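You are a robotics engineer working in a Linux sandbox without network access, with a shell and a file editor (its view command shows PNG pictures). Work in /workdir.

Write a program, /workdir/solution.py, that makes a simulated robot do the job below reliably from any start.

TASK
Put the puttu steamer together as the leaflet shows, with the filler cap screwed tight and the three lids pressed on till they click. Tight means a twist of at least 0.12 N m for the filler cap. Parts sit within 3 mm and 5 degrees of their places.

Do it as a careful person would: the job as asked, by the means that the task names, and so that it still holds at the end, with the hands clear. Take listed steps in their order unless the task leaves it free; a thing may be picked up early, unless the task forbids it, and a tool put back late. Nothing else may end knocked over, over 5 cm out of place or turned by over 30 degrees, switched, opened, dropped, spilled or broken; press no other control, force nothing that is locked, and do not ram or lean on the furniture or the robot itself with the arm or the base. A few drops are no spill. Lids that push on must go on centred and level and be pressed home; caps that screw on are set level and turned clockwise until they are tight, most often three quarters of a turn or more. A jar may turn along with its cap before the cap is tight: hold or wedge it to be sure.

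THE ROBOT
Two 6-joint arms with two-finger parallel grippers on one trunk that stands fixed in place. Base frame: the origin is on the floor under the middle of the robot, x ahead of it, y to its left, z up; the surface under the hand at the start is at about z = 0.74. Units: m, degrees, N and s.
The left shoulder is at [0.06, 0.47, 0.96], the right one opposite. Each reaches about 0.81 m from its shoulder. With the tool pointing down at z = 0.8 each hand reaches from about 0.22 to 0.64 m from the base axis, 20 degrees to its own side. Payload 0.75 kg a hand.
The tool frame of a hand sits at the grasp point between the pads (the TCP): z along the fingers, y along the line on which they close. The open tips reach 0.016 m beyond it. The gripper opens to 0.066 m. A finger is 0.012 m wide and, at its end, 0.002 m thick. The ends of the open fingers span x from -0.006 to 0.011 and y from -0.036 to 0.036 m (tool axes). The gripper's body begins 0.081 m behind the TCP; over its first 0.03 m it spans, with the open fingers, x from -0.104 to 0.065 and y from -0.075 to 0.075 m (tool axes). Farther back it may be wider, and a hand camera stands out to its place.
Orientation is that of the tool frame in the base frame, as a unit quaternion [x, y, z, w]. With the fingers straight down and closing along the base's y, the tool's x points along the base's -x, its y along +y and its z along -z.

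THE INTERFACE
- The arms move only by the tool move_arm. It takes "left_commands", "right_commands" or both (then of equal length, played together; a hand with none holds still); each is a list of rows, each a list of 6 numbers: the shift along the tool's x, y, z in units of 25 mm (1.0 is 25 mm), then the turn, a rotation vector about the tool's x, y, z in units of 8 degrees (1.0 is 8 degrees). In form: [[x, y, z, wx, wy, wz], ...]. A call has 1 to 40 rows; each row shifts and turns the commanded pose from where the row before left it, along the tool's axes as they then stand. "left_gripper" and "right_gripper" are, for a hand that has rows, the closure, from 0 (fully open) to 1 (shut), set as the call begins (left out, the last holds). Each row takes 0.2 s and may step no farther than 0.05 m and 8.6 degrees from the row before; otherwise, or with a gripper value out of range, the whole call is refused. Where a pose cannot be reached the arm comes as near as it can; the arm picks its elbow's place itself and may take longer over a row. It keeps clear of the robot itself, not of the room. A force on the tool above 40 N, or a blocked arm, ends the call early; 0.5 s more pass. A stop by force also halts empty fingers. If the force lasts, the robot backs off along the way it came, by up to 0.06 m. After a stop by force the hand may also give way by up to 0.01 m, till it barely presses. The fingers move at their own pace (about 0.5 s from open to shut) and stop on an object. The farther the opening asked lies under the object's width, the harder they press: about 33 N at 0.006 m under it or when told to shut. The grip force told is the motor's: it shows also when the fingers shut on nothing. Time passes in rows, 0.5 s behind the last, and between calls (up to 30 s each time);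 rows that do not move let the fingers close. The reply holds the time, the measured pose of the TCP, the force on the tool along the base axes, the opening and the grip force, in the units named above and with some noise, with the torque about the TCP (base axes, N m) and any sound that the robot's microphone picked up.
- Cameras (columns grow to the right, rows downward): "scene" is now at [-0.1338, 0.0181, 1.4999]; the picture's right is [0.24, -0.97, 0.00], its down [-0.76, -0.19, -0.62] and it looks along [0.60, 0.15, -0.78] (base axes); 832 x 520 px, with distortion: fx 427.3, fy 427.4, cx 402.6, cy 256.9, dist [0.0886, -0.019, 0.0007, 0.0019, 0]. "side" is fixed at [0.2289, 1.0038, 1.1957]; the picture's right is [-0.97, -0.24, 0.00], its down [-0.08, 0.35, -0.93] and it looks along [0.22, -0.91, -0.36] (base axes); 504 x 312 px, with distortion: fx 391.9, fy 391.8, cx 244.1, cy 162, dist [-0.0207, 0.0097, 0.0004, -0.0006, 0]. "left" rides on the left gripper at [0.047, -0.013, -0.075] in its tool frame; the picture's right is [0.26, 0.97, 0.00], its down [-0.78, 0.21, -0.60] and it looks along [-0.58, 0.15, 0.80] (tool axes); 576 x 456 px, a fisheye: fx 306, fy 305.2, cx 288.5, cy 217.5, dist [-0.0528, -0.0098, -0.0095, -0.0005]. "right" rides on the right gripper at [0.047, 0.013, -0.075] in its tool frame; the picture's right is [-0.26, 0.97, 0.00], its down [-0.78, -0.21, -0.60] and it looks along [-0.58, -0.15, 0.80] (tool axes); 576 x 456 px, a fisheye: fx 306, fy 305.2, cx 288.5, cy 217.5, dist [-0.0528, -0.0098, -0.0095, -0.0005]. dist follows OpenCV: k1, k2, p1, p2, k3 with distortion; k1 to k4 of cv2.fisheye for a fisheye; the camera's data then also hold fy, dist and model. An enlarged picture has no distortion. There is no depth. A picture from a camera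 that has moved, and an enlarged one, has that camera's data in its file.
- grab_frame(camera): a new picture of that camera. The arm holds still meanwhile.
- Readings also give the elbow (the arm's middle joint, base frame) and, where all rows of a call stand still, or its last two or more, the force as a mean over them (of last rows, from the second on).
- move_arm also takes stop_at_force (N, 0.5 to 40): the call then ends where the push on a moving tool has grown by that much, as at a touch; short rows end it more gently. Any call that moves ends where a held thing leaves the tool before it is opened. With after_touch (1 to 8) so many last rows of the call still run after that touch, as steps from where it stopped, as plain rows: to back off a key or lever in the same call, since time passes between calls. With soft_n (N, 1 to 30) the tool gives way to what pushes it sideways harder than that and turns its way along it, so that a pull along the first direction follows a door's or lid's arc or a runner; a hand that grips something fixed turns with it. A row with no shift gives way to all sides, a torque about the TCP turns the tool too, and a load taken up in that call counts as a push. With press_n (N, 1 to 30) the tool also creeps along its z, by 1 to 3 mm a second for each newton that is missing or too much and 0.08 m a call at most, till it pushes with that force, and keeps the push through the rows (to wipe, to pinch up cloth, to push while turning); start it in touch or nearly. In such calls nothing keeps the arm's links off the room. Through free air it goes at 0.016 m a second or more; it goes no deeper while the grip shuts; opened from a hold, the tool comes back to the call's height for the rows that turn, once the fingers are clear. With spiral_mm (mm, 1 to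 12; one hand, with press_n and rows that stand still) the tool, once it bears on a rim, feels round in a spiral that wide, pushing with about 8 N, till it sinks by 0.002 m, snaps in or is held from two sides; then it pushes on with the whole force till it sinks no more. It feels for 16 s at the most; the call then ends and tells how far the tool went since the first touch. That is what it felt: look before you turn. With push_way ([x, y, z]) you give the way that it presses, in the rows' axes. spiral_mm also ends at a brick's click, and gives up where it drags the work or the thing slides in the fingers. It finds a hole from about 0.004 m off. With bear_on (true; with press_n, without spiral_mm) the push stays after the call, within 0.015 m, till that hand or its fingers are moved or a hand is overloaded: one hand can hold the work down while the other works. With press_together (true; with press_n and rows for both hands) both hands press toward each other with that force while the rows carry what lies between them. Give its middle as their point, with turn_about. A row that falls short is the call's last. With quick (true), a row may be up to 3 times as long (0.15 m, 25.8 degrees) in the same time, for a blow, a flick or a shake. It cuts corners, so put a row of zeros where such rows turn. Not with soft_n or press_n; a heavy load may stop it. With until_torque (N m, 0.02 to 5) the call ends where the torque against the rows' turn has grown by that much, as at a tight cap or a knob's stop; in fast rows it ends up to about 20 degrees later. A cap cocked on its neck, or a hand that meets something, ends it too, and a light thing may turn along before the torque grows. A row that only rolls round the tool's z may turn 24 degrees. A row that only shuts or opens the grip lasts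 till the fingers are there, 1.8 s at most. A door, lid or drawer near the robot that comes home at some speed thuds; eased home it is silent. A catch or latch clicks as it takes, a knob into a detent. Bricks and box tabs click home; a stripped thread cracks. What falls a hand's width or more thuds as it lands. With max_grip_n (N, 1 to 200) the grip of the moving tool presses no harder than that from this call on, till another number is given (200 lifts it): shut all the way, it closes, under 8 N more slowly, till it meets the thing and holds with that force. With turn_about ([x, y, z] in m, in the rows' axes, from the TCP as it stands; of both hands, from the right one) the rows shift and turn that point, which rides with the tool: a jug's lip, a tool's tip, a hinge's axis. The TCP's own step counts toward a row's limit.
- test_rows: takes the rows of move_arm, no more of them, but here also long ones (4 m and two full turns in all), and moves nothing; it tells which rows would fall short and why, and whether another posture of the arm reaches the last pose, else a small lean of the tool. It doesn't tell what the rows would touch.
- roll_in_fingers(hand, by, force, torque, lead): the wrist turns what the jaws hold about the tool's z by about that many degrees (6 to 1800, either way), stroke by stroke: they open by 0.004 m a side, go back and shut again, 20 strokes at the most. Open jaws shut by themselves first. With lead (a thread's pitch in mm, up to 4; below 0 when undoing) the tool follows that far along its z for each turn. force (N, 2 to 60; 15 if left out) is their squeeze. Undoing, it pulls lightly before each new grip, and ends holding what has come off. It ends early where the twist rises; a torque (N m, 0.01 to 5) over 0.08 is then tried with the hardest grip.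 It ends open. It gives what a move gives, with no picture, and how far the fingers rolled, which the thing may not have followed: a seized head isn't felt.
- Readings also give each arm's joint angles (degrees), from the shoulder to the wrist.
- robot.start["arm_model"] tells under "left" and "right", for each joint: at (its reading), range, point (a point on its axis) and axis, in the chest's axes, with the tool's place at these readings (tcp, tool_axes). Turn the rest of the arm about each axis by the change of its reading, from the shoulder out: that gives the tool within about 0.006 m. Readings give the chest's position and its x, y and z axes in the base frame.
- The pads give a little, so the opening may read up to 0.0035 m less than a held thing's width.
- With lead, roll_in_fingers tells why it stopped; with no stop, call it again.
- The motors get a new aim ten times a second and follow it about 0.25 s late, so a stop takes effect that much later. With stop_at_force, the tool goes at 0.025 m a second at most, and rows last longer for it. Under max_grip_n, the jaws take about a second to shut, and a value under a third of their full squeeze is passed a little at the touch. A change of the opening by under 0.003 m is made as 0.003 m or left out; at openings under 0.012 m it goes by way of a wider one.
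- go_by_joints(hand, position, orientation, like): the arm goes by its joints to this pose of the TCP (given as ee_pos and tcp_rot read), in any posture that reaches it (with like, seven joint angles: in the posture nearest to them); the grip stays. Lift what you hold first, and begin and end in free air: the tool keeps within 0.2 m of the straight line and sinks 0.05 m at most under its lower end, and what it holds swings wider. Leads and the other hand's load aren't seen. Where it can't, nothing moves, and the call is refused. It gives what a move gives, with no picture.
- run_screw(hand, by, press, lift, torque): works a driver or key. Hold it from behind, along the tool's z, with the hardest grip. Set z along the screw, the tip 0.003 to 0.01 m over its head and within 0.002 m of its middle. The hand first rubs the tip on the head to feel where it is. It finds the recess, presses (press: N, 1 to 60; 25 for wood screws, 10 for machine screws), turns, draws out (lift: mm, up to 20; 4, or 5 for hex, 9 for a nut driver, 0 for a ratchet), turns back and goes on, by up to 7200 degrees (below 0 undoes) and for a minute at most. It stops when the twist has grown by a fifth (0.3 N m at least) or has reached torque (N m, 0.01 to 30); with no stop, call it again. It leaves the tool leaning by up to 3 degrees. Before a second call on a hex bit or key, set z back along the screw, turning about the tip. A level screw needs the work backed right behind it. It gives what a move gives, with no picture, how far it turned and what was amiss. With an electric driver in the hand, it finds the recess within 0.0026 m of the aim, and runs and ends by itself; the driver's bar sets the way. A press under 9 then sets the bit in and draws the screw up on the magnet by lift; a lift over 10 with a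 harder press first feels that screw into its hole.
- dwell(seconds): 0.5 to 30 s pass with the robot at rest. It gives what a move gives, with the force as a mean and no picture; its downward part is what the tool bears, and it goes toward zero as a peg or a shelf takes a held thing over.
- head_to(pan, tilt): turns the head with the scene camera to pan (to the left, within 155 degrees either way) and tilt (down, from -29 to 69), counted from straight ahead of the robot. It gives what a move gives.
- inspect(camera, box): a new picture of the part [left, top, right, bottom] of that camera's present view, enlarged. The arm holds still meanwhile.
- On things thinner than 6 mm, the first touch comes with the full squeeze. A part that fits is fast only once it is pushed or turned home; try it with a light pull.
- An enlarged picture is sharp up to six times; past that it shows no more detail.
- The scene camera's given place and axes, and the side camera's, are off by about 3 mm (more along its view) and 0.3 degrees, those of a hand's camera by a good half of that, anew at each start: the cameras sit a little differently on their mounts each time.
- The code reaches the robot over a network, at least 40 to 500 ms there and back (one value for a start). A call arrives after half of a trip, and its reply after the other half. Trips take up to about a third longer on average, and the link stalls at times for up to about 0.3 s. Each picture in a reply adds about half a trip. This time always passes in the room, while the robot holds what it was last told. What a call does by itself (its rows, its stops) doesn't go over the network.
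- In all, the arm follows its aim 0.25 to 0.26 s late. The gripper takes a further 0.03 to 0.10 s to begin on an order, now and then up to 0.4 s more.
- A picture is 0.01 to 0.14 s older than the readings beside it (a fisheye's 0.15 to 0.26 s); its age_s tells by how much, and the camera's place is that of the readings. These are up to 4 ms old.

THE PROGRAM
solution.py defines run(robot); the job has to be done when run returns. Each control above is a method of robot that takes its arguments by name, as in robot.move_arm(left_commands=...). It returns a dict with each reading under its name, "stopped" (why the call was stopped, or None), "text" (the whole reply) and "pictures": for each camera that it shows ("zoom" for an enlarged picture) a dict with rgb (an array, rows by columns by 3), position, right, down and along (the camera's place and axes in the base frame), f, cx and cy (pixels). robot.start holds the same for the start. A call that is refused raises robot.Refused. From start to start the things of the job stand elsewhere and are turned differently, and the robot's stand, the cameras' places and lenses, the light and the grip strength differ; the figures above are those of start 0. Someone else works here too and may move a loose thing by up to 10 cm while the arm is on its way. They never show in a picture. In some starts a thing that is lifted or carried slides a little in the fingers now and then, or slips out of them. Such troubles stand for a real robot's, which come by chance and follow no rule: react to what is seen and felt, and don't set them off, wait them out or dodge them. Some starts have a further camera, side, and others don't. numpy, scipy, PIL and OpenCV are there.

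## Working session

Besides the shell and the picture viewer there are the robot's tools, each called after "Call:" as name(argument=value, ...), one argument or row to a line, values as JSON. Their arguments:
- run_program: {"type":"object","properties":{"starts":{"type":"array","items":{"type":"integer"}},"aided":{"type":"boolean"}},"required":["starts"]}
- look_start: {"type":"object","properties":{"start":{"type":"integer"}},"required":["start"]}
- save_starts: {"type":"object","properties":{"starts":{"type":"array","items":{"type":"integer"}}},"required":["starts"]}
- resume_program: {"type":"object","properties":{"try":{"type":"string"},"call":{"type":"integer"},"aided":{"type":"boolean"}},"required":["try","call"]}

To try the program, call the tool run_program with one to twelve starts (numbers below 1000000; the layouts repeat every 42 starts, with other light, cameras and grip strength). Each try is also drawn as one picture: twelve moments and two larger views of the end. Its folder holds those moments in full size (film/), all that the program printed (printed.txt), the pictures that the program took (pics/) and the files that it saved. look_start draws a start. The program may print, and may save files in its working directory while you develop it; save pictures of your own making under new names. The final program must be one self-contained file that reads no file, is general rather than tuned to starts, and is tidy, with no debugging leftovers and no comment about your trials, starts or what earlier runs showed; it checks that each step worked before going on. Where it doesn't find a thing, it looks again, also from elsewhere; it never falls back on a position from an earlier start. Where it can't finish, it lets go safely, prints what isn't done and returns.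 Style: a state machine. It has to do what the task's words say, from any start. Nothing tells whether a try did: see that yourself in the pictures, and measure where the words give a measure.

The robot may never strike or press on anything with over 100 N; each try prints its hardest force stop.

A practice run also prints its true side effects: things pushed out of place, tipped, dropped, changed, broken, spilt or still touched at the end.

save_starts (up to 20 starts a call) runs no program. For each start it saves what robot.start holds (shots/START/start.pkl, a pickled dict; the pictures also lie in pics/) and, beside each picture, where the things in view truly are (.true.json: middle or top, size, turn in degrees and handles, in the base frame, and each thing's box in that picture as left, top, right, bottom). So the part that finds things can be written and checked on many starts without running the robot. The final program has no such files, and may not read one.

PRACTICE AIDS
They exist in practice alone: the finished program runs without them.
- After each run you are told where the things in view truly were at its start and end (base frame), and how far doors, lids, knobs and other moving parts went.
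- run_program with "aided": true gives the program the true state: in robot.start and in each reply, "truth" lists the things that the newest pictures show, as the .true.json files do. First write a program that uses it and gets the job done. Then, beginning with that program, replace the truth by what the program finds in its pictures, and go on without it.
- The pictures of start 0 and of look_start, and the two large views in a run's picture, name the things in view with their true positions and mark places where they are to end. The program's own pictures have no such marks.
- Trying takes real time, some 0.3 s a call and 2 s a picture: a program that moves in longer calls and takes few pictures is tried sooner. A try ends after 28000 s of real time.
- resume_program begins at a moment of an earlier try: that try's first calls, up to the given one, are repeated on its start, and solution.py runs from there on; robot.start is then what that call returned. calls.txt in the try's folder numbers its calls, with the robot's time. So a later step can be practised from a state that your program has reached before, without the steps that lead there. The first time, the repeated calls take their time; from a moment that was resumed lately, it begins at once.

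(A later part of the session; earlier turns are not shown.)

```bash
cd /workdir && cat src/50_scene.py; echo -----; cat src/30_vision.py
```

```text
# ---------------------------------------------------------------- finding the parts and keeping track of them

WORK_AREA = (0.18, 0.74), (-0.45, 0.69)
BOARD_HEIGHT = 0.75
STANDING = spread((2.5, 2.5, 0.4), (0.15, 0.15, 1.0))


class Scene:
    """The arms, the cameras and the parts that have been found."""

    def __init__(self, robot):
        self.robot, self.belief = robot, Belief()
        self.left, self.right = self.arms = [Arm(robot, self.belief, name) for name in ("left", "right")]
        self.head, self.board = Frame(self.belief), Frame(self.belief)
        self.board.put(None, pose(UP * BOARD_HEIGHT), spread((0, 0, 5), 0))
        self.parts, self.doubted = [], set()
        self.missing = [Part(self.belief, kind) for kind, count in COUNT.items() for _ in range(count)]
        self.overview, self.last_seen = None, np.r_[np.mean(WORK_AREA, 1), BOARD_HEIGHT]

    def all(self, kind):
        return [part for part in self.parts if part.kind == kind]

    # -- pictures

    def aim_head(self):
        way = np.r_[np.mean(WORK_AREA, 1), BOARD_HEIGHT] - self.robot.start["pictures"]["scene"]["position"]
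        self.robot.head_to(pan=float(np.degrees(np.arctan2(way[1], way[0]))),
                           tilt=float(np.degrees(np.arctan2(-way[2], norm(way[:2])))))
        self.robot.dwell(seconds=0.5)
        pic = self.robot.grab_frame(camera="scene")["pictures"]["scene"]
        self.head.put(None, camera_pose(pic), spread(3, 0.3))
        self.overview = View(pic, self.head)

    def zoom(self, points):
        """An enlarged picture from the head that takes in these points, without what the arms hide."""
        uv, size = self.overview.project(points), self.overview.size
        half = np.minimum(max((np.ptp(uv, axis=0) / size).max(), 1 / 6), 1) * size / 2
        middle = np.clip((uv.min(0) + uv.max(0)) / 2, half, size - half)
        box = np.r_[middle - half, middle + half].round().astype(int).tolist()
        view = View(self.robot.inspect(camera="scene", box=box)["pictures"]["zoom"], self.head)
        for arm in self.arms:
            places = arm.chain(arm.q + arm.play(arm.q))[0]
            for piece in finger_pieces(arm.gap) + [box_points(box) for box in BODY]:
                view.cover(apply(arm.T, piece.reshape(-1, 3)), 3)
            for link in (places[1:3], places[2:4]):
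                view.cover(padded(link, 0.045), 3)
        return view

    def zoom_on(self, parts, margin=0.015):
        return self.zoom(padded(np.vstack([part.skin for part in parts]), margin))

    def hand_view(self, arm):
        view = View(self.robot.grab_frame(camera=arm.name)["pictures"][arm.name], arm.camera)
        for piece in finger_pieces(arm.gap):
            view.cover(apply(arm.T, piece.reshape(-1, 3)), 4)
        return view

    # -- the search

    def search_from(self, arm, target):
        """Search for the missing parts around a point, with a hand's camera."""
        view = self.hand_view(arm)
        self.explain([view], [], 0)
        self.find([(view, np.add.outer(target[:2], (-0.1, 0.1)))])

    def stand(self, part, pos, cov=STANDING, yaw=0.0):
        part.put(self.board, pose(np.r_[pos[:2], self.board.pos[2]], spin(2, yaw)), cov)

    def spots(self, view, part, area):
        """The places in an area where the view has most edges like those of the part, if it were shifted there."""
        cell, grid, eye = 0.05, np.linspace(-0.025, 0.025, 21), view.camera.pos
        twists = np.zeros((6, grid.size ** 2))
        twists[:2] = np.reshape(np.meshgrid(grid, grid), (2, -1))
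        found, was = [], part.T
        for x, y in itertools.product(*(np.arange(low + cell / 2, high + cell / 2, cell) for low, high in area)):
            part.put(part.parent, pose((x, y, was[2, 3]), was[:3, :3]), part.slack)
            points, ways, weights = part.outline(eye, 14 if part.kind in ("pot", "plate") else 6)
            keep = ~part.hides(points, eye)
            if part.kind == "plate":
                keep &= abs(norm((points - part.pos)[:, :2]) - 0.05) > 0.03
            trace = Trace(view, part, points[keep], ways[keep], weights[keep])
            scores = trace.scores(twists, 2) / trace.weights.sum()
            found.append((scores.max(), np.array([x, y]) + twists[:2, scores.argmax()]))
        part.put(part.parent, was, part.slack)
        return sorted(found, key=lambda spot: -spot[0])

    def fit_standing(self, view, part, place):
        """Fit a part that stands near this place; the pose and the share of its edges that were found."""
        results = []
        for yaw in np.radians(np.arange(0, 120, 15) if part.kind == "plate" else [0]):
            self.stand(part, place, spread((2.5, 2.5, 3), (0.15, 0.15, 6 * (part.kind == "plate"))), yaw)
            fit = Fit([view], [part], self.near(part)).search(3, 300).refine((2.0, 1.3, 1.0))
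            results.append((self.evidence(fit), part.T))
            fit.undo()
        return max(results, key=lambda result: result[0])

    @staticmethod
    def evidence(fit):
        """The share of a single part's edges that were found, less if most of it is out of sight."""
        (view,), (part,), (match, count) = fit.views, fit.parts, fit.match()
        eye = view.camera.pos
        points = part.outline(eye, 4 * norm(part.at(20) - eye) / view.f[0] / MM)[0]
        return match * min(1.0, 0.5 + 0.7 * count / (~part.hides(points, eye)).sum()) * (count > 25)

    def near(self, part):
        return [other for other in self.parts if other is not part and norm(other.middle - part.middle) < 0.3]

    def overlaps(self, part):
        core = (part.skin + part.middle) / 2
        return any(other.distance(part.skin).min() < -0.004 or norm(other.middle - core).min() < 0.6 * RADIUS[other.kind] * MM
                   for other in self.near(part))

    def confirm(self, part, T, view, least):
        """Count a part that may stand at T as found if it does; without a view, a close look is taken."""
        part.put(self.board, T, spread((3, 3, 5), (0.3, 0.3, 2 * (part.kind == "plate"))))
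        if self.overlaps(part):
            return False
        view = view or self.zoom_on([part])
        fit = Fit([view], [part], self.near(part)).search().refine()
        found, evidence = part.T, self.evidence(fit)
        sunk = part.kind == "tube" and part.pos[2] < self.board.pos[2] - 0.006
        fit.undo()
        note("confirm", part.kind, found[:3, 3], (evidence, fit.match()[1]))
        if evidence < least:
            return False
        if not sunk:
            ray = found[:3, 3] - view.camera.pos
            level = found[:3, 3] + ray * (self.board.pos[2] - found[2, 3]) / ray[2]
            self.stand(part, level, yaw=np.arctan2(found[1, 0], found[0, 0]))
        else:
            part.put(self.board, found, spread(4, 0.3))
        Fit([view], [part], self.near(part)).search().refine().accept()
        self.missing.remove(part)
        self.parts.append(part)
        return True

    def tiles(self):
        """Pictures from the head that cover the work area, each with its piece of that."""
        cuts = [np.linspace(low, high, 1 + int(np.ceil((high - low) / most))) for (low, high), most in zip(WORK_AREA, (0.3, 0.4))]
        areas = [(across, along) for across in zip(cuts[0], cuts[0][1:]) for along in zip(cuts[1], cuts[1][1:])]
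        return [(self.zoom(padded(np.array(list(itertools.product(*area, (0.75, 0.87)))), 0.06)), area) for area in areas]

    def find(self, tiles, least=0.8):
        """Search the pictures for the missing parts, standing upright."""
        for kind in COUNT:
            wanted = [part for part in self.missing if part.kind == kind]
            if not wanted:
                continue
            self.stand(wanted[0], (0, 0))
            spots = sorted((spot + (view,) for view, area in tiles for spot in self.spots(view, wanted[0], area)),
                           key=lambda spot: -spot[0])
            places, fits = [], []
            for score, place, view in spots:
                self.stand(wanted[0], place)
                if score > 0.45 and len(places) < len(wanted) + 4 and all(norm(place - other) > 0.012 for other in places) \
                        and not self.overlaps(wanted[0]):
                    places.append(place)
                    fits.append(self.fit_standing(view, wanted[0], place) + (view,))
                    if sum(fit[0] > 0.9 for fit in fits) == len(wanted):
                        break
            for match, T, view in sorted(fits, key=lambda fit: -fit[0]):
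                plain = view.fisheye or match > 0.92 and kind not in ("pot", "plate", "tube")
                if wanted and match > least and self.confirm(wanted[0], T, view if plain else None, least - 0.1):
                    wanted.pop(0)

    # -- keeping track

    def pile(self, part):
        """The part and those that it bears."""
        return [other for other in self.parts if part in other.stack]

    def lose(self, part):
        for rider in self.pile(part):
            self.parts.remove(rider)
            self.missing.append(rider)
        self.last_seen = part.pos

    def look(self, focus, arm=None, head=True, least=0.55, else_at=()):
        """Correct the belief from fresh pictures; tells whether the parts in focus were about where they should be,
        or the first of them at one of the other poses given."""
        views = ([self.hand_view(arm)] if arm else []) + ([self.zoom_on(focus)] if head and focus else [])
        if len(else_at):
            self.pick_pose(views, focus[0], focus[1:], [focus[0].T] + list(else_at))
        return self.explain(views, focus, least)

    def pick_pose(self, views, part, bearers, poses):
        """Put a part at the pose near which it fits the views best; the first is the likeliest."""
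        poses, pile, merits = inverse(part.parent.T) @ poses, self.pile(part), []
        if bearers:
            self.explain(views, bearers, 0.55, pile)
        for local in poses:
            part.put(part.parent, part.parent.T @ local, part.slack)
            fit = Fit(views, pile, self.near(part)).search(5, 600).refine((2.0, 1.3, 1.0))
            match, count = fit.match()
            merits.append(match - 1 / np.sqrt(count + 1) + 0.08 * (not merits))
            fit.undo()
            note("pose", part.kind, match, count)
            if merits[-1] > 0.84:
                break
        part.put(part.parent, part.parent.T @ poses[np.argmax(merits)], part.slack)

    def explain(self, views, focus, least, unsure=()):
        """Fit all but the unsure parts to the views, allowing those in focus more and more freedom till they match."""
        for part in self.parts:
            part.loosen(spread(0.04, 0.01))
        cov, fits = self.belief.cov.copy(), []
        for freedom in (0, 1, 3):
            for part in {bearer for part in focus for bearer in part.stack}:
                part.loosen(freedom ** 2 * part.slack)
            fit = Fit(views, [part for part in self.parts if part not in unsure], unsure).search(8, 2000 * (1 + freedom)).refine()
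            each = [fit.match(part, view) for part in focus + [None] for view in views]
            seen = all(match > 0.55 or count < 40 for match, count in map(fit.match, focus)) \
                and all(match > least and count > 15 for match, count in map(fit.match, focus[:1])) and fit.match()[0] > 0.55
            note("look", fit, focus, seen, freedom)
            fit.undo()
            self.belief.cov[:] = cov
            if seen:
                fits.append((fit.merit() - 5 * freedom, fit))
                if all(match > 0.75 - 10 / max(count, 1) for match, count in each):
                    break
        if fits:
            fit = max(fits, key=lambda pair: pair[0])[1]
            fit.accept()
            self.doubted |= {part for part in self.parts if fit.match(part)[0] < 0.3 and fit.match(part)[1] > 60}
        return bool(fits)

    def retrace(self, plate):
        """Find the plate on the pot again, after it has turned or both have been moved."""
        pot, area = plate.parent, np.add.outer(plate.pos[:2], (-0.125, 0.125))
        place = self.spots(self.zoom(padded(plate.skin, 0.11)), plate, area)[0][1]
        self.stand(pot, pot.pos[:2] + place - plate.pos[:2], yaw=pot.yaw)
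        return self.look([plate], else_at=plate.T @ pose(rot=spin(2, np.radians(sorted(range(-180, 180, 10), key=abs)[1:]))))

    def review(self):
        """With the arms aside: give up the parts that are gone from their places, and search for all that are missing."""
        for plate in self.all("plate"):
            if isinstance(plate.parent, Part) and (self.look([plate], least=0.7) or self.retrace(plate)):
                self.doubted -= set(plate.stack)
        tiles = self.tiles()
        fit = Fit([view for view, _ in tiles], self.parts).refine()
        fit.undo()
        for part in list(self.parts):
            match, count = fit.match(part)
            exposed = part.parent is self.board and len(self.pile(part)) == 1 or part.kind == "tube"
            if part in self.parts and (exposed and match < 0.6 and count > 30 or part in self.doubted) \
                    and not isinstance(part.stack[-1].parent, Arm) and not self.look([part]):
                note("lost", part.kind, part.pos, match, count)
                self.lose(part)
        self.doubted = set()
        self.find(tiles)


-----
# ---------------------------------------------------------------- pictures, and fitting the parts' edges to them

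def camera_pose(pic):
    axes = Rotation.from_matrix(np.column_stack([pic["right"], pic["down"], pic["along"]]))
    return pose(pic["position"], axes.as_matrix())


class View:
    """A picture and the frame of its camera. free marks the pixels that may show parts."""

    def __init__(self, pic, camera):
        self.rgb, self.camera = pic["rgb"], camera
        self.size = np.array(self.rgb.shape[1::-1])
        self.f = np.array([pic["f"], pic.get("fy", pic["f"])])
        self.centre = np.array([pic["cx"], pic["cy"]])
        self.dist, self.fisheye = pic.get("dist"), pic.get("model") == "fisheye"
        self.free = np.zeros(self.rgb.shape[:2], np.uint8)
        self.free[3:-3, 3:-3] = 1
        if self.fisheye:
            rows, cols = np.indices(self.free.shape)
            self.free[np.hypot(cols - self.centre[0], rows - self.centre[1]) > 0.96 * self.f[0]] = 0
        self.image = np.sqrt(self.rgb.astype(np.float32) + 12) * 24
        self.smooth = cv2.GaussianBlur(self.image, (0, 0), 0.7)
        self.maps = {}

    def project(self, points):
        c = apply(inverse(self.camera.T), points)
        if self.fisheye:
            r = norm(c[..., :2]) + 1e-12
            angle = np.minimum(np.arctan2(r, c[..., 2]), 1.3)
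            xy = c[..., :2] * (angle * np.polyval(np.r_[self.dist[::-1], 1], angle ** 2) / r)[..., None]
        else:
            xy = c[..., :2] / np.maximum(c[..., 2:], 1e-3)
            if self.dist is not None:
                k1, k2, p1, p2, k3 = self.dist
                x, y = np.clip(xy[..., 0], -1.8, 1.8), np.clip(xy[..., 1], -1.8, 1.8)
                r2 = x * x + y * y
                gain = 1 + r2 * (k1 + r2 * (k2 + r2 * k3))
                xy = np.stack([x * gain + 2 * p1 * x * y + p2 * (r2 + 2 * x * x),
                               y * gain + 2 * p2 * x * y + p1 * (r2 + 2 * y * y)], -1)
        return xy * self.f + self.centre

    def shows(self, uv):
        at = np.clip(np.round(uv).astype(int), 0, self.size - 1)
        return self.free[at[..., 1], at[..., 0]] > 0

    def cover(self, points, margin):
        """Rule out the part of the picture that a convex body with these corners takes up."""
        hull = cv2.convexHull(np.clip(self.project(points), -9999, 9999).astype(np.int32))
        cv2.fillConvexPoly(self.free, hull, 0)
        cv2.polylines(self.free, [hull], True, 0, 2 * margin)

    def edge_maps(self, blur):
        """For each of eight directions, how surely (0 to 1) an edge across it lies near each pixel."""
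        if blur not in self.maps:
            if 0 not in self.maps:
                soft = cv2.GaussianBlur(self.image, (0, 0), 1.0)
                dx, dy = cv2.Sobel(soft, -1, 1, 0) / 8, cv2.Sobel(soft, -1, 0, 1) / 8
                xx, yy, xy = (dx * dx).sum(2), (dy * dy).sum(2), (dx * dy).sum(2)
                way, strength = 0.5 * np.arctan2(2 * xy, xx - yy), np.hypot(xx - yy, 2 * xy)
                sure = strength / (strength + 20 + 12 * np.median(strength))
                self.maps[0] = [(sure * np.cos(way - k * np.pi / 8) ** 12).astype(np.float32) for k in range(8)]
            disc = cv2.getStructuringElement(cv2.MORPH_ELLIPSE, (2 * (blur // 2) + 1,) * 2)
            maps = np.array([cv2.GaussianBlur(cv2.dilate(m, disc), (0, 0), 0.5 * blur) for m in self.maps[0]])
            maps[:, self.free == 0] = 0.2
            self.maps[blur] = maps
        return self.maps[blur]

    def edges_across(self, uv, normal, reach):
        """The edges on a line across each point: offsets in pixels, and how sure each is (0 where there is none)."""
        steps = np.arange(-reach - 1.5, reach + 1.6, 0.5)
        line = steps[None, :, None] * normal[:, None]
        along = normal[:, ::-1] * (1, -1)
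        colour = sum(cv2.remap(self.smooth, ((uv + k * along)[:, None] + line).astype(np.float32), None,
                               cv2.INTER_LINEAR, borderMode=cv2.BORDER_REPLICATE) for k in (-1.5, 0, 1.5)) / 3
        slope = norm(colour[:, 4:] - colour[:, :-4])
        before, here, after = slope[:, :-2], slope[:, 1:-1], slope[:, 2:]
        peak = (here >= before) & (here > after)
        offset = steps[3:-3] + 0.25 * peak * (before - after) / np.minimum(before - 2 * here + after, -1e-6)
        return offset, peak * here ** 2 / (here ** 2 + 14 * here + 150)


class Trace:
    """The edge points of a part that a view should show, some pixels apart, and how they move with the part."""

    def __init__(self, view, part, points, ways, weights):
        self.view, self.part, self.weights = view, part, weights
        self.uv = view.project(points)
        slope = np.stack(view.project(points + 1e-5 * np.eye(3)[:, None]) - self.uv, -1) / 1e-5
        self.normal = unit((slope @ ways[..., None])[..., 0])[:, ::-1] * (1, -1)
        self.motion = np.concatenate([slope, np.cross((points - part.pos)[:, None], slope)], -1)

    def moves(self, twists):
        return (self.motion.reshape(-1, 6).astype(np.float32) @ twists.astype(np.float32)).reshape(len(self.uv), 2, -1)

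    def scores(self, twists, blur):
        """How much of it lies on edges after each of the twists (in columns)."""
        moves = self.moves(twists)
        cols, rows = (np.clip(moves[:, k] + self.uv[:, k, None] + 0.5, 0, self.view.size[k] - 1).astype(int) for k in (0, 1))
        way = np.round(np.arctan2(self.normal[:, 1], self.normal[:, 0]) * 8 / np.pi).astype(int) % 8
        return self.weights @ self.view.edge_maps(blur)[way[:, None], rows, cols]


def traces(view, parts, others, pixels):
    """The traces of the parts in a view, without what they and the others hide."""
    eye, found = view.camera.pos, []
    for index, part in enumerate(parts):
        points, ways, weights = part.outline(eye, pixels * norm(part.at(20) - eye) / view.f[0] / MM)
        found.append((points, ways, weights, np.full(len(points), index)))
    columns = [np.concatenate(column) for column in zip(*found)]
    keep = view.shows(view.project(columns[0]))
    for part in list(parts) + list(others):
        keep[keep] = ~part.hides(columns[0][keep], eye)
    chosen = [keep & (columns[3] == index) for index in range(len(parts))]
    return [Trace(view, part, *(column[mine] for column in columns[:3]))
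            for part, mine in zip(parts, chosen) if mine.sum() >= 4]


class Fit:
    """Corrects the belief till the edges of the parts lie on those in the views. The others only hide things."""

    def __init__(self, views, parts, others=()):
        self.views, self.parts, self.others = views, parts, others
        self.belief = parts[0].belief
        self.start = self.belief.x.copy()
        self.root = np.linalg.cholesky(self.belief.cov + 1e-14 * np.eye(len(self.start)))
        self.u, self.cov = np.zeros(len(self.start)), np.eye(len(self.start))
        self.hits = []

    def traces(self, pixels):
        """Each trace with the twist of its part against its camera per standard deviation."""
        return [(trace, trace.part.slope_against(view.camera) @ self.root)
                for view in self.views for trace in traces(view, self.parts, self.others, pixels)]

    def move(self, step):
        self.u = self.u + step
        self.belief.x[:] = self.start + self.root @ self.u

    def search(self, rounds=7, draws=2000):
        """Find the edges roughly, anywhere within the belief's uncertainty."""
        random, lines = np.random.default_rng(0), self.traces(9)
        if not lines:
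            return self
        sway = sum(slope.T @ np.einsum("pia,pib->ab", trace.motion, trace.motion) @ slope / len(trace.uv)
                   for trace, slope in lines)
        size, ways = np.linalg.eigh(sway)
        ways = ways[:, size > 1.5][:, -14:]
        cov = 1.5 * np.eye(ways.shape[1])
        for _ in range(rounds if ways.size else 0):
            tries = np.linalg.cholesky(cov) @ random.standard_normal((len(cov), draws))
            tries[:, 0] = 0
            score, widest = -0.5 * ((tries + (self.u @ ways)[:, None]) ** 2).sum(0), 0
            for trace, slope in lines:
                twists = slope @ ways @ tries
                swept = np.median(trace.moves(twists[:, :50]).std(2))
                score += trace.scores(twists, int(np.clip(swept / 3.5, 1, 5)))
                widest = max(widest, swept)
            best = tries[:, np.argsort(-score)[:30]]
            self.move(ways @ best[:, 0])
            cov = 0.02 * (best - best[:, :1]) @ (best - best[:, :1]).T + 0.1 * cov
            if widest < 1.5:
                break
            lines = self.traces(9)
        return self

    def refine(self, widths=(3.0, 1.8, 1.2, 1.0)):
        """Lay the edges exactly."""
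        for width in widths:
            lines = [(trace, slope, (trace.normal[..., None] * trace.motion).sum(1))
                     + trace.view.edges_across(trace.uv, trace.normal, np.ceil(3 * width))
                     for trace, slope in self.traces(4)]
            step = np.zeros(len(self.u))
            for _ in range(4):
                matrix, pull, self.hits = np.eye(len(step)), -self.u, []
                for trace, slope, across, offset, sure in lines:
                    miss = offset - (across @ (slope @ step))[:, None]
                    merit = sure * np.exp(-0.5 * (miss / width) ** 2)
                    pick = np.arange(len(merit)), merit.argmax(1)
                    weighted = across.T * trace.weights * merit[pick] / (3 * width ** 2)
                    matrix += slope.T @ (weighted @ across) @ slope
                    pull = pull + slope.T @ (weighted @ offset[pick])
                    self.hits.append((trace, (sure * (abs(miss) < 1.2)).max(1) > 0.2))
                step = np.linalg.solve(matrix, pull)
            self.cov = np.linalg.inv(matrix)
            self.move(step)
        return self

    def match(self, part=None, view=None):
        """The share of the edges in sight that were found, and how many points are in sight."""
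        mine = [(trace.weights, hit) for trace, hit in self.hits if part in (None, trace.part) and view in (None, trace.view)]
        if not mine:
            return 0.0, 0
        weights, hit = (np.concatenate(column) for column in zip(*mine))
        return weights @ hit / weights.sum(), len(hit)

    def merit(self):
        return sum(trace.weights @ (hit - 0.5) for trace, hit in self.hits)

    def accept(self):
        self.move(0)
        cov = self.root @ self.cov @ self.root.T
        self.belief.cov[:] = (cov + cov.T) / 2

    def undo(self):
        self.belief.x[:] = self.start
```

```bash
cd /workdir && cat src/10_math.py; echo ----; cat dev/tail.py 2>/dev/null || ls dev; cat dev/build.py dev/b.sh dev/ed.py
```

```text
import itertools
from collections import Counter, namedtuple

import cv2
import numpy as np
from scipy.ndimage import minimum_filter1d
from scipy.sparse.csgraph import dijkstra
from scipy.spatial.transform import Rotation

MM = 0.001
UP = np.array([0.0, 0.0, 1.0])


class Trouble(Exception):
    """A step didn't work out; remedy is the state to go on with, if one is known."""

    def __init__(self, what, remedy=None):
        super().__init__(what)
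        self.remedy = remedy


# ---------------------------------------------------------------- rigid motions (4 x 4 matrices)

def norm(v):
    return np.linalg.norm(v, axis=-1)


def unit(v):
    return v / np.maximum(norm(v), 1e-12)[..., None]


def heading(angle):
    return np.stack([np.cos(angle), np.sin(angle), 0 * angle], -1)


def turn(rotvec):
    return cv2.Rodrigues(np.asarray(rotvec, float))[0]


def rotvec(rot):
    return Rotation.from_matrix(rot).as_rotvec()


def spin(axis, angle):
    """Rotations about the x, y or z axis (0, 1 or 2)."""
    i, j = (axis + 1) % 3, (axis + 2) % 3
    out = np.zeros(np.shape(angle) + (3, 3))
    out[..., axis, axis] = 1
    out[..., i, i] = out[..., j, j] = np.cos(angle)
    out[..., j, i] = np.sin(angle)
    out[..., i, j] = -np.sin(angle)
    return out


def pose(pos=(0, 0, 0), rot=np.eye(3)):
    out = np.zeros(np.broadcast_shapes(np.shape(pos)[:-1], np.shape(rot)[:-2]) + (4, 4))
    out[..., :3, :3], out[..., :3, 3], out[..., 3, 3] = rot, pos, 1
    return out


def inverse(T):
    return pose(-T[:3, :3].T @ T[:3, 3], T[:3, :3].T)


def apply(T, points):
    if T.ndim > 2:
        return points @ np.swapaxes(T[:, :3, :3], 1, 2) + T[:, None, :3, 3]
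    return np.asarray(points) @ T[:3, :3].T + T[:3, 3]


def shifted(T, by):
    return pose(T[..., :3, 3] + by, T[..., :3, :3])


def padded(points, margin):
    return (points[:, None] + margin * np.vstack([np.eye(3), -np.eye(3)])).reshape(-1, 3)


def twist_between(A, B):
    """The shift and the turn, in the outer axes, that take A onto B."""
    return np.r_[B[:3, 3] - A[:3, 3], rotvec(B[:3, :3] @ A[:3, :3].T)]


def carried(twists, lever):
    """Twists (in columns), told about a point that lies by lever from where they were told."""
    return np.vstack([twists[:3] + np.cross(twists[3:], lever, axis=0), twists[3:]])


def swing(a, b):
    """The shortest rotation that takes the direction a to b."""
    axis = np.cross(a, b)
    return turn(unit(axis) * np.arctan2(norm(axis), a @ b))


def angle_between(a, b):
    return np.degrees(np.arctan2(norm(np.cross(a, b)), a @ b))


def wrapped(angle):
    return (angle + np.pi) % (2 * np.pi) - np.pi


def spread(shift, tilt):
    """Covariance of a twist from deviations in mm and degrees (each one number, or three)."""
    return np.diag(np.r_[np.ones(3) * shift * MM, np.radians(np.ones(3) * tilt)] ** 2 + 1e-16)


# ---------------------------------------------------------------- where things are, and how unsure that is

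class Belief:
    """Corrections to the places of all things, with one covariance over all of them."""

    def __init__(self):
        self.x, self.cov = np.zeros(0), np.zeros((0, 0))

    def slot(self, size):
        self.x, self.cov = np.pad(self.x, (0, size)), np.pad(self.cov, (0, size))
        return slice(len(self.x) - size, len(self.x))


class Frame:
    """A thing that rides on its parent (None: on the floor), at a place that pictures may correct."""

    def __init__(self, belief):
        self.belief, self.slot = belief, belief.slot(6)
        self.parent = self.local = self.slack = None

    def put(self, parent, T, cov):
        """It is now at T, give or take cov (in its own axes) against the parent."""
        self.parent, self.local, self.slack = parent, inverse(parent.T) @ T if parent else T, cov
        self.belief.x[self.slot] = self.belief.cov[self.slot] = self.belief.cov[:, self.slot] = 0
        self.loosen(cov)

    def loosen(self, cov):
        self.belief.cov[self.slot, self.slot] += cov

    @property
    def T(self):
        error = self.belief.x[self.slot]
        local = self.local @ pose(error[:3], turn(error[3:]))
        return self.parent.T @ local if self.parent else local

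    @property
    def pos(self):
        return self.T[:3, 3]

    @property
    def axis(self):
        return self.T[:3, 2]

    @property
    def yaw(self):
        return np.arctan2(self.T[1, 0], self.T[0, 0])

    def slope(self):
        """How it moves with each number of the belief (6 rows)."""
        if self.parent:
            out = carried(self.parent.slope(), self.pos - self.parent.pos)
            rot = self.parent.T[:3, :3] @ self.local[:3, :3]
        else:
            out, rot = np.zeros((6, len(self.belief.x))), self.local[:3, :3]
        out[:, self.slot] += np.kron(np.eye(2), rot)
        return out

    def slope_against(self, other):
        return self.slope() - carried(other.slope(), self.pos - other.pos)


----
import pickle, time, os
np.set_printoptions(precision=2, suppress=True, linewidth=200)
class Proxy:
    def __init__(s, robot, n=0): s.r, s.n, s.start, s.Refused, s.t = robot, n, robot.start, robot.Refused, 0
    def __getattr__(s, name):
        if name.startswith('__'): raise AttributeError(name)
        def f(**k):
            s.n += 1; r = getattr(s.r, name)(**k); s.t = r.get('t', s.t); s.last = r
            if r.get('truth'): s.truth = r['truth']
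            for line in r['text'].splitlines():
                if any(w in line.lower() for w in ('sound', 'hear', 'click', 'thud', 'crack')): note('HEARD', line)
            if r.get('stopped'): note('STOPPED', r['stopped'])
            return r
        return f
class P(pickle.Pickler):
    def persistent_id(s, o): return 'robot' if isinstance(o, Proxy) else ('c', o.__name__) if isinstance(o, type) and globals().get(o.__name__) is o and o.__module__ == Job.__module__ else None
class U(pickle.Unpickler):
    def persistent_load(s, i): return ROBOT if i == 'robot' else globals()[i[1]]
def overlay(view, fit):
    im = view.rgb[..., ::-1].copy(); im[view.free == 0] = im[view.free == 0] * 0.7 + np.array([40, 0, 0])
    for trace, hit in fit.hits:
        if trace.view is view:
            for (u, v), h in zip(np.round(trace.uv).astype(int), hit): im[v, u] = (0, 255, 0) if h else (0, 0, 255)
    return im
def note(tag, *a):
    log = open('log.txt', 'a'); head = f'{ROBOT.n:4d} {ROBOT.t:6.1f}'
    if tag == 'state':
        job, st = a; a = (st.__name__, job.todo[:1], job.arm and job.arm.name, f'cpu {time.process_time():.0f} wall {time.time() - T0:.0f}')
        os.makedirs('st', exist_ok=True); ov = job.scene.overview
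        if ov is not None: ov.rgb = ov.image = ov.smooth = ov.free = None
        with open(f'st/{ROBOT.n}.pkl', 'wb') as f: P(f).dump((job, st.__name__))
    if tag == 'look':
        fit, focus, good, lvl = a; os.makedirs('ov', exist_ok=True); out = []
        for k, v in enumerate(fit.views):
            cv2.imwrite(f'ov/{ROBOT.n:04d}_{k}{'abcd'[lvl]}.jpg', overlay(v, fit), [cv2.IMWRITE_JPEG_QUALITY, 93])
            out.append('%.2f/%d' % fit.match(None, v) + ''.join(' %s %.2f/%d' % ((p.kind,) + fit.match(p, v)) for p in focus))
        a = (good, lvl, ' | '.join(out), 'u %.1f' % norm(fit.u), 'low:' + ','.join('%s %.2f/%d' % ((p.kind,) + fit.match(p)) for p in fit.parts if fit.match(p)[0] < .6 and fit.match(p)[1] > 25))
    if tag == 'grasp': a = a[:2] + (a[2] * np.repeat([1000, 57.3], 3),)
    if tag == 'confirm': a = (a[0], a[1] * 1000, '%.2f/%d' % a[2])
    print(head, tag, *[round(x, 4) if isinstance(x, float) else x for x in a], file=log)
def run(robot):
    global ROBOT, T0
    T0 = time.time(); ROBOT = Proxy(robot)
    LEAFLET[:] = [s for s in LEAFLET if s[0] not in SKIP and s not in SKIP]
    if RESUME:
        ROBOT.n = RESUME[1]; job, name = U(open(f'/workdir/runs/{RESUME[0]}/st/{RESUME[1]}.pkl', 'rb')).load()
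        job.troubles.clear()
        job.run(getattr(job, RESUME[2] if len(RESUME) > 2 else name.lstrip("_")))
    else:
        job = Job(ROBOT)
        job.run()
    note('state', job, job.review)
    print('todo', job.todo[:1], len(job.todo), 'wall', round(time.time() - T0))
import sys,glob
src=''.join(open(f).read() for f in sorted(glob.glob('/workdir/src/*.py'))).rstrip()+'\n'
for f in sys.argv[1:]: src+='\n\n'+open(f).read()
open('/workdir/solution.py','w').write(src)
compile(src,'s','exec'); print(len(src.splitlines()),'lines')
#!/bin/bash
# usage: b.sh 'RESUME=...' ['SKIP=...'] [extra files]
cd /workdir; printf 'RESUME=None; SKIP=()\n%s\n' "$1" > tmp/opt.py; shift; python3 dev/build.py dev/tail.py "$@" tmp/opt.py
def sub(f,a,b,n=1):
    import glob
    f=glob.glob(f'/workdir/src/{f}*')[0]
    s=open(f).read(); assert s.count(a)>=1,(f,a); open(f,'w').write(s.replace(a,b,n))
```

```bash
cd /workdir && cat dev/rings.py; python3 dev/rings.py 027_start62 027_start63 027_start64 027_start65 027_start66 027_start67 027_start68 027_start69 027_start70 027_start71 027_start72 027_start73 2>&1 | head -70
```

```text
exec(open('/workdir/dev/off.py').read())
import re
def rings(run):
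    L=open(glob.glob(f'/workdir/runs/{run}*/log.txt')[0]).read().splitlines()
    rel=None
    for l in L:
        m=re.match(r"\s*(\d+)\s+[\d.]+ state (\w+) \[\('ring'",l)
        if m and m[2]=='release': rel=int(m[1])
        if rel and ('CHECK ring' in l or 'not seen in its' in l):
            n=int(l.split()[0]); a=load(run,rel); b=load(run,n); arm=a.arm; seat=seat_pose(a.seat)
            near=unit(arm.T[:3,1]*(1,1,0)); side=np.cross(UP,near); ring=[p for p in b.scene.parts+b.scene.missing if p.slot==a.part.slot][0]
            high=unit(-ring.axis*(1,1,0)); tip=apply(arm.T,(2*MM,-arm.gap/2-MM,16*MM))-seat[:3,3]
            foot=a.part.pos-seat[:3,3]; hold=a.hold
            print(run[-2:],n,'tilt %4.1f'%angle_between(ring.axis,UP),'high dir %4.0f'%np.degrees(np.arctan2(high@side,high@near)),
              'foot near/side/z %5.1f %5.1f %5.1f'%(foot@near/MM,foot@side/MM,foot[2]/MM-20.4),'tilt near/side %4.1f %4.1f'%(-np.degrees(a.part.axis@near),np.degrees(a.part.axis@side)),
              'tip r %4.1f z %4.1f'%(tip@near/MM,tip[2]/MM-20.4),'floor %4.1f'%(apply(inverse(hold),(2*MM,0,16*MM))[2]/MM),'F',arm.force)
            rel=None
if __name__=='__main__':
    for r in sys.argv[1:]: rings(r)
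62 69 tilt  0.6 high dir  -73 foot near/side/z   0.5  -1.1  -4.3 tilt near/side  2.0  0.1 tip r 21.4 z  0.6 floor  4.2 F [-5.2  4.  -2.2]
62 86 tilt 27.2 high dir  -33 foot near/side/z   0.9   0.4  -5.1 tilt near/side  2.1  0.0 tip r 21.8 z  0.6 floor  4.9 F [ 1.8 -0.3 -0.2]
62 104 tilt  0.2 high dir  125 foot near/side/z   0.6   1.0  -3.8 tilt near/side  2.1 -0.3 tip r 21.6 z  0.7 floor  3.7 F [-0.9  0.5 -0.8]
62 124 tilt 16.7 high dir  -17 foot near/side/z  -1.6   0.8  -2.3 tilt near/side  1.6 -0.8 tip r 19.6 z  2.3 floor  4.0 F [-2.4  2.3  0.8]
63 68 tilt  0.3 high dir -143 foot near/side/z   1.0  -0.2  -3.2 tilt near/side  2.0 -0.1 tip r 21.9 z  3.1 floor  5.6 F [ 3.7 -3.  -0.9]
63 87 tilt  0.5 high dir   62 foot near/side/z   1.1   0.6  -3.9 tilt near/side  1.7 -0.3 tip r 22.1 z  1.0 floor  4.3 F [ 1.3 -1.7 -0.7]
63 105 tilt 15.4 high dir   36 foot near/side/z  -0.4  -0.2  -3.4 tilt near/side  2.0  0.4 tip r 20.5 z  2.2 floor  4.9 F [-3.7  2.  -1.5]
64 67 tilt  0.7 high dir  -98 foot near/side/z  -0.2  -0.3  -3.5 tilt near/side  1.9  0.0 tip r 20.6 z  1.3 floor  4.1 F [-4.   1.6 -1.6]
64 84 tilt  0.4 high dir -134 foot near/side/z   1.0   0.2  -4.8 tilt near/side  2.0 -0.0 tip r 21.9 z  0.3 floor  4.4 F [-2.   2.5 -1.3]
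64 102 tilt 14.4 high dir   63 foot near/side/z  -0.4  -1.1  -3.5 tilt near/side  1.6  0.2 tip r 20.4 z  2.7 floor  5.6 F [ 0.1  0.1 -1.9]
65 73 tilt 22.0 high dir   72 foot near/side/z  -1.3  -3.7  -1.9 tilt near/side  2.0  0.8 tip r 19.9 z  3.1 floor  4.3 F [ 6.3 -4.   4.1]
65 101 tilt  0.2 high dir -169 foot near/side/z   0.8  -0.4  -3.6 tilt near/side  1.7  0.2 tip r 22.1 z  1.7 floor  4.6 F [ 5.  -2.5  0.3]
65 122 tilt  0.6 high dir -169 foot near/side/z   1.5   0.6  -3.9 tilt near/side  2.0 -0.1 tip r 22.7 z  0.8 floor  4.0 F [ 4.4 -2.2 -0.2]
65 142 tilt 15.8 high dir   70 foot near/side/z  -1.3  -2.1  -2.4 tilt near/side  1.7  0.3 tip r 19.9 z  3.1 floor  4.8 F [ 0.3 -0.3  2.4]
66 65 tilt  0.4 high dir -148 foot near/side/z   0.3  -0.8  -3.6 tilt near/side  2.0  0.1 tip r 20.9 z  1.7 floor  4.6 F [ 1.1 -0.6 -0.4]
66 84 tilt 25.7 high dir  -19 foot near/side/z   1.2  -0.8  -3.7 tilt near/side  1.7  0.1 tip r 22.0 z  0.5 floor  3.6 F [ 5.5 -4.  -0.5]
66 102 tilt  0.4 high dir  107 foot near/side/z  -0.3  -0.7  -3.2 tilt near/side  1.9  0.2 tip r 20.7 z  2.1 floor  4.5 F [ 8.4 -7.3  0.1]
66 124 tilt  0.5 high dir  -92 foot near/side/z   1.4   0.9  -3.5 tilt near/side  2.3 -0.1 tip r 22.2 z  0.7 floor  3.4 F [ 4.2 -2.3  4. ]
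67 66 tilt  0.3 high dir -129 foot near/side/z   1.3   0.7  -3.7 tilt near/side  2.0  0.1 tip r 22.4 z  1.9 floor  4.9 F [-1.   0.9 -1.4]
67 84 tilt  0.3 high dir -153 foot near/side/z   1.1   1.0  -5.2 tilt near/side  2.1  0.2 tip r 22.0 z  0.5 floor  5.0 F [ 8.2 -6.1  0.9]
67 103 tilt 17.8 high dir   24 foot near/side/z  -0.8  -0.4  -3.3 tilt near/side  1.5 -0.2 tip r 20.1 z  2.0 floor  4.8 F [ 2.7 -2.5  1.5]
68 68 tilt  0.5 high dir  172 foot near/side/z   1.0  -0.4  -4.0 tilt near/side  1.9  0.2 tip r 22.8 z  1.1 floor  4.3 F [-1.3 -0.3  0.3]
68 85 tilt  0.7 high dir -161 foot near/side/z   0.5   1.3  -4.9 tilt near/side  2.1 -0.3 tip r 21.8 z  2.1 floor  6.2 F [-6.   3.2 -2. ]
68 103 tilt  0.2 high dir -112 foot near/side/z  -0.0  -1.1  -3.2 tilt near/side  1.9  0.5 tip r 21.2 z  2.5 floor  5.0 F [ 2.4 -1.4  0.5]
69 69 tilt 25.1 high dir   -8 foot near/side/z   1.4   0.0  -5.2 tilt near/side  1.9 -0.0 tip r 22.3 z -0.5 floor  4.1 F [10.6 -8.6  2.3]
69 89 tilt  1.2 high dir   73 foot near/side/z   0.7   0.2  -4.2 tilt near/side  1.8  0.1 tip r 21.3 z  1.6 floor  5.0 F [-4.9  4.9 -2.3]
69 106 tilt  0.1 high dir   11 foot near/side/z   0.5   0.4  -3.9 tilt near/side  2.1 -0.1 tip r 21.2 z  1.2 floor  4.3 F [ 2.8 -3.7 -1.1]
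69 127 tilt 16.5 high dir   14 foot near/side/z  -1.9  -0.9  -3.2 tilt near/side  1.9  0.4 tip r 19.0 z  1.9 floor  4.4 F [ 4.  -3.7  4. ]
70 65 tilt  0.9 high dir -129 foot near/side/z   0.8   0.2  -3.8 tilt near/side  2.1  0.3 tip r 21.6 z  1.6 floor  4.7 F [ 5.1 -2.9  0. ]
70 158 tilt  0.1 high dir  105 foot near/side/z  -0.1  -0.6  -3.6 tilt near/side  1.9 -0.1 tip r 20.9 z  1.8 floor  4.7 F [-0.7  0.4 -0.3]
71 70 tilt  0.4 high dir  113 foot near/side/z   0.7   0.5  -4.8 tilt near/side  1.9 -0.0 tip r 21.5 z  0.7 floor  4.9 F [-4.3  2.3 -2. ]
71 88 tilt  0.3 high dir  143 foot near/side/z  -0.3   0.4  -3.6 tilt near/side  1.7 -0.1 tip r 20.7 z  1.9 floor  4.9 F [-4.8  4.6 -1.5]
71 106 tilt  0.3 high dir  173 foot near/side/z  -0.6   0.4  -4.0 tilt near/side  1.7  0.0 tip r 20.5 z  1.2 floor  4.6 F [ 2.4 -1.7  1.1]
72 73 tilt 17.1 high dir  -49 foot near/side/z  -1.7   1.3  -3.1 tilt near/side  2.3  0.6 tip r 19.2 z  1.7 floor  4.0 F [ 3.6 -4.4  1.4]
72 107 tilt  0.5 high dir   77 foot near/side/z   0.7   0.8  -4.3 tilt near/side  1.9 -0.1 tip r 21.7 z  0.9 floor  4.6 F [-1.1 -0.3 -1.8]
72 127 tilt 17.0 high dir   28 foot near/side/z  -1.3  -1.2  -2.9 tilt near/side  1.8  0.3 tip r 19.9 z  1.5 floor  3.7 F [ 2.4 -1.3  2.4]
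73 65 tilt  0.2 high dir   75 foot near/side/z   0.4  -0.8  -3.7 tilt near/side  1.9  0.0 tip r 21.4 z  1.3 floor  4.3 F [ 8.2 -5.2  0.8]
73 84 tilt  0.5 high dir   85 foot near/side/z  -0.6   0.4  -4.2 tilt near/side  1.9 -0.1 tip r 20.4 z  0.8 floor  4.3 F [-6.1  4.4 -2.4]
73 104 tilt  0.4 high dir -169 foot near/side/z   0.4   0.5  -3.0 tilt near/side  2.3 -0.2 tip r 21.4 z  1.2 floor  3.4 F [-2.   0.2  0.8]
```

```bash
cd /workdir && grep -h " seen " runs/026_*/log.txt runs/027_*/log.txt | tail -5; cat dev/mock.py | head -80
```

```text
 115  214.5 seen [ 2.06  1.81 40.53] [ 2.45  2.01 41.71] 0.1695 [-0.54  0.46 -1.18  0.23 -0.31 -0.  ]
  39   57.1 seen [-1.4   0.46 22.22] [-1.32  0.75 22.2 ] 0.4978 [ 0.1  -0.07  0.3   0.09  0.07 -0.15]
  56   87.5 seen [-0.8  -1.26 38.93] [-0.33 -1.47 39.41] 0.5558 [-0.24  0.17 -0.24  0.58  0.15 -0.  ]
  75  123.5 seen [-1.34  0.86 40.24] [-1.61  2.21 41.11] 0.8339 [ 1.46  0.36 -1.04  0.49  0.36  0.  ]
  92  154.8 seen [-0.52 -0.97 38.13] [-1.63 -1.06 39.21] 0.3604 [ 0.69  0.51 -1.22  0.39 -0.2   0.  ]
# the real state machine on ideal arms, with injected troubles: finds exceptions and endless loops
exec(open('/workdir/dev/dry.py').read().split("if __name__")[0])
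import random
def mock(s,p_fail=0.0,seed=0,verbose=False):
    rnd=random.Random(seed); t0=time.time(); states=[]
    job=Job(Fake(pickle.load(open(f'/workdir/shots/{s}/start.pkl','rb')))); sc=job.scene; sc.board.put(None,pose(UP*.752),spread(0,0))
    home={}
    def first(*a,**k):
        for kind,c in truth(s):
            p=[p for p in sc.missing if p.kind==kind][0]; sc.stand(p,c); sc.missing.remove(p); sc.parts.append(p)
        lid=sc.all('lid')[0].pos
        for k,p in enumerate([p for p in sc.missing if p.kind=='lid']):
            sc.stand(p,(lid[0]-.01,lid[1]-.11*(k+1)-.06*(s==18))); sc.missing.remove(p); sc.parts.append(p)
        for p in sc.parts: home[p]=p.pos
        sc.find=again
    def again(*a,**k):
        for p in list(sc.missing): sc.stand(p,home[p]); sc.missing.remove(p); sc.parts.append(p)
    def review(*a,**k):
        for p in sc.doubted:
            if p in sc.parts and p.parent is sc.board and p.kind!='pot': sc.lose(p)
        sc.doubted=set(); again()
    sc.find=first; sc.aim_head=lambda:None; sc.tiles=lambda:[]; sc.review=review
    sc.look=lambda *a,**k: rnd.random()>p_fail
    for arm in sc.arms:
        def take_over(arm=arm): arm.sure=True
        def send(aims,arm=arm,**o):
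            assert np.isfinite(np.array(aims,float)).all()
            job.rows=getattr(job,'rows',0)+len(aims)+2.5
            arm.aim=np.array(aims[-1]); q=arm.aim-arm.hang(arm.aim)
            st=states[-1]
            if st in('screw','tighten','press','start_thread'): q=np.r_[arm.q[:5],q[5]]
            arm.q=q; arm.torque=np.array([0,0,.3*(job.strokes>2)])
            if st=='press' and rnd.random()<.5: arm.heard='snap'
            arm.gap=GRIPS[job.part.kind].width*MM if arm.closure==1 and (arm.gap>0 ) else OPEN*(1-arm.closure)
            if arm.load and st in('carry','grasp') and rnd.random()<p_fail/2: arm.gap=0; raise Trouble('slipped')
            if rnd.random()<p_fail/8: raise Trouble('stopped')
            return {'stopped':None}
        arm.send=send; arm.take_over=take_over; arm.settle=lambda *a,**k:None
    def nt(tag,*a):
        if tag=='state':
            states.append(a[1].__name__)
            if len(states)>900: raise SystemExit('LOOP '+' '.join(states[-30:]))
            if a[1].__name__=='enter' :
                job.arm.q=job.arm.solve(job.tool_over_seat(job.seat.stroke-.004))
    globals()['note']=nt
    import io,contextlib
    out=io.StringIO()
    with contextlib.redirect_stdout(out): job.run()
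    L=out.getvalue().splitlines()
    print(s,len(states),'states',{k:v for k,v in Counter(states).items() if k in('set_down','make_room','review','recover','tamp','search')},len(L)-1,'troubles:',L[-1][:30],'cpu %.0fs sim %.0fs'%(time.time()-t0,job.rows*.2), 'load' if job.arm and job.arm.load else '',flush=True)
    if verbose or 'Not' in L[-1] or p_fail==0 and len(L)>1: print('   '+'\n   '.join(L[-9:-1]))
if __name__=='__main__':
    for s in sys.argv[2:]: mock(int(s),float(sys.argv[1]),int(s))
```

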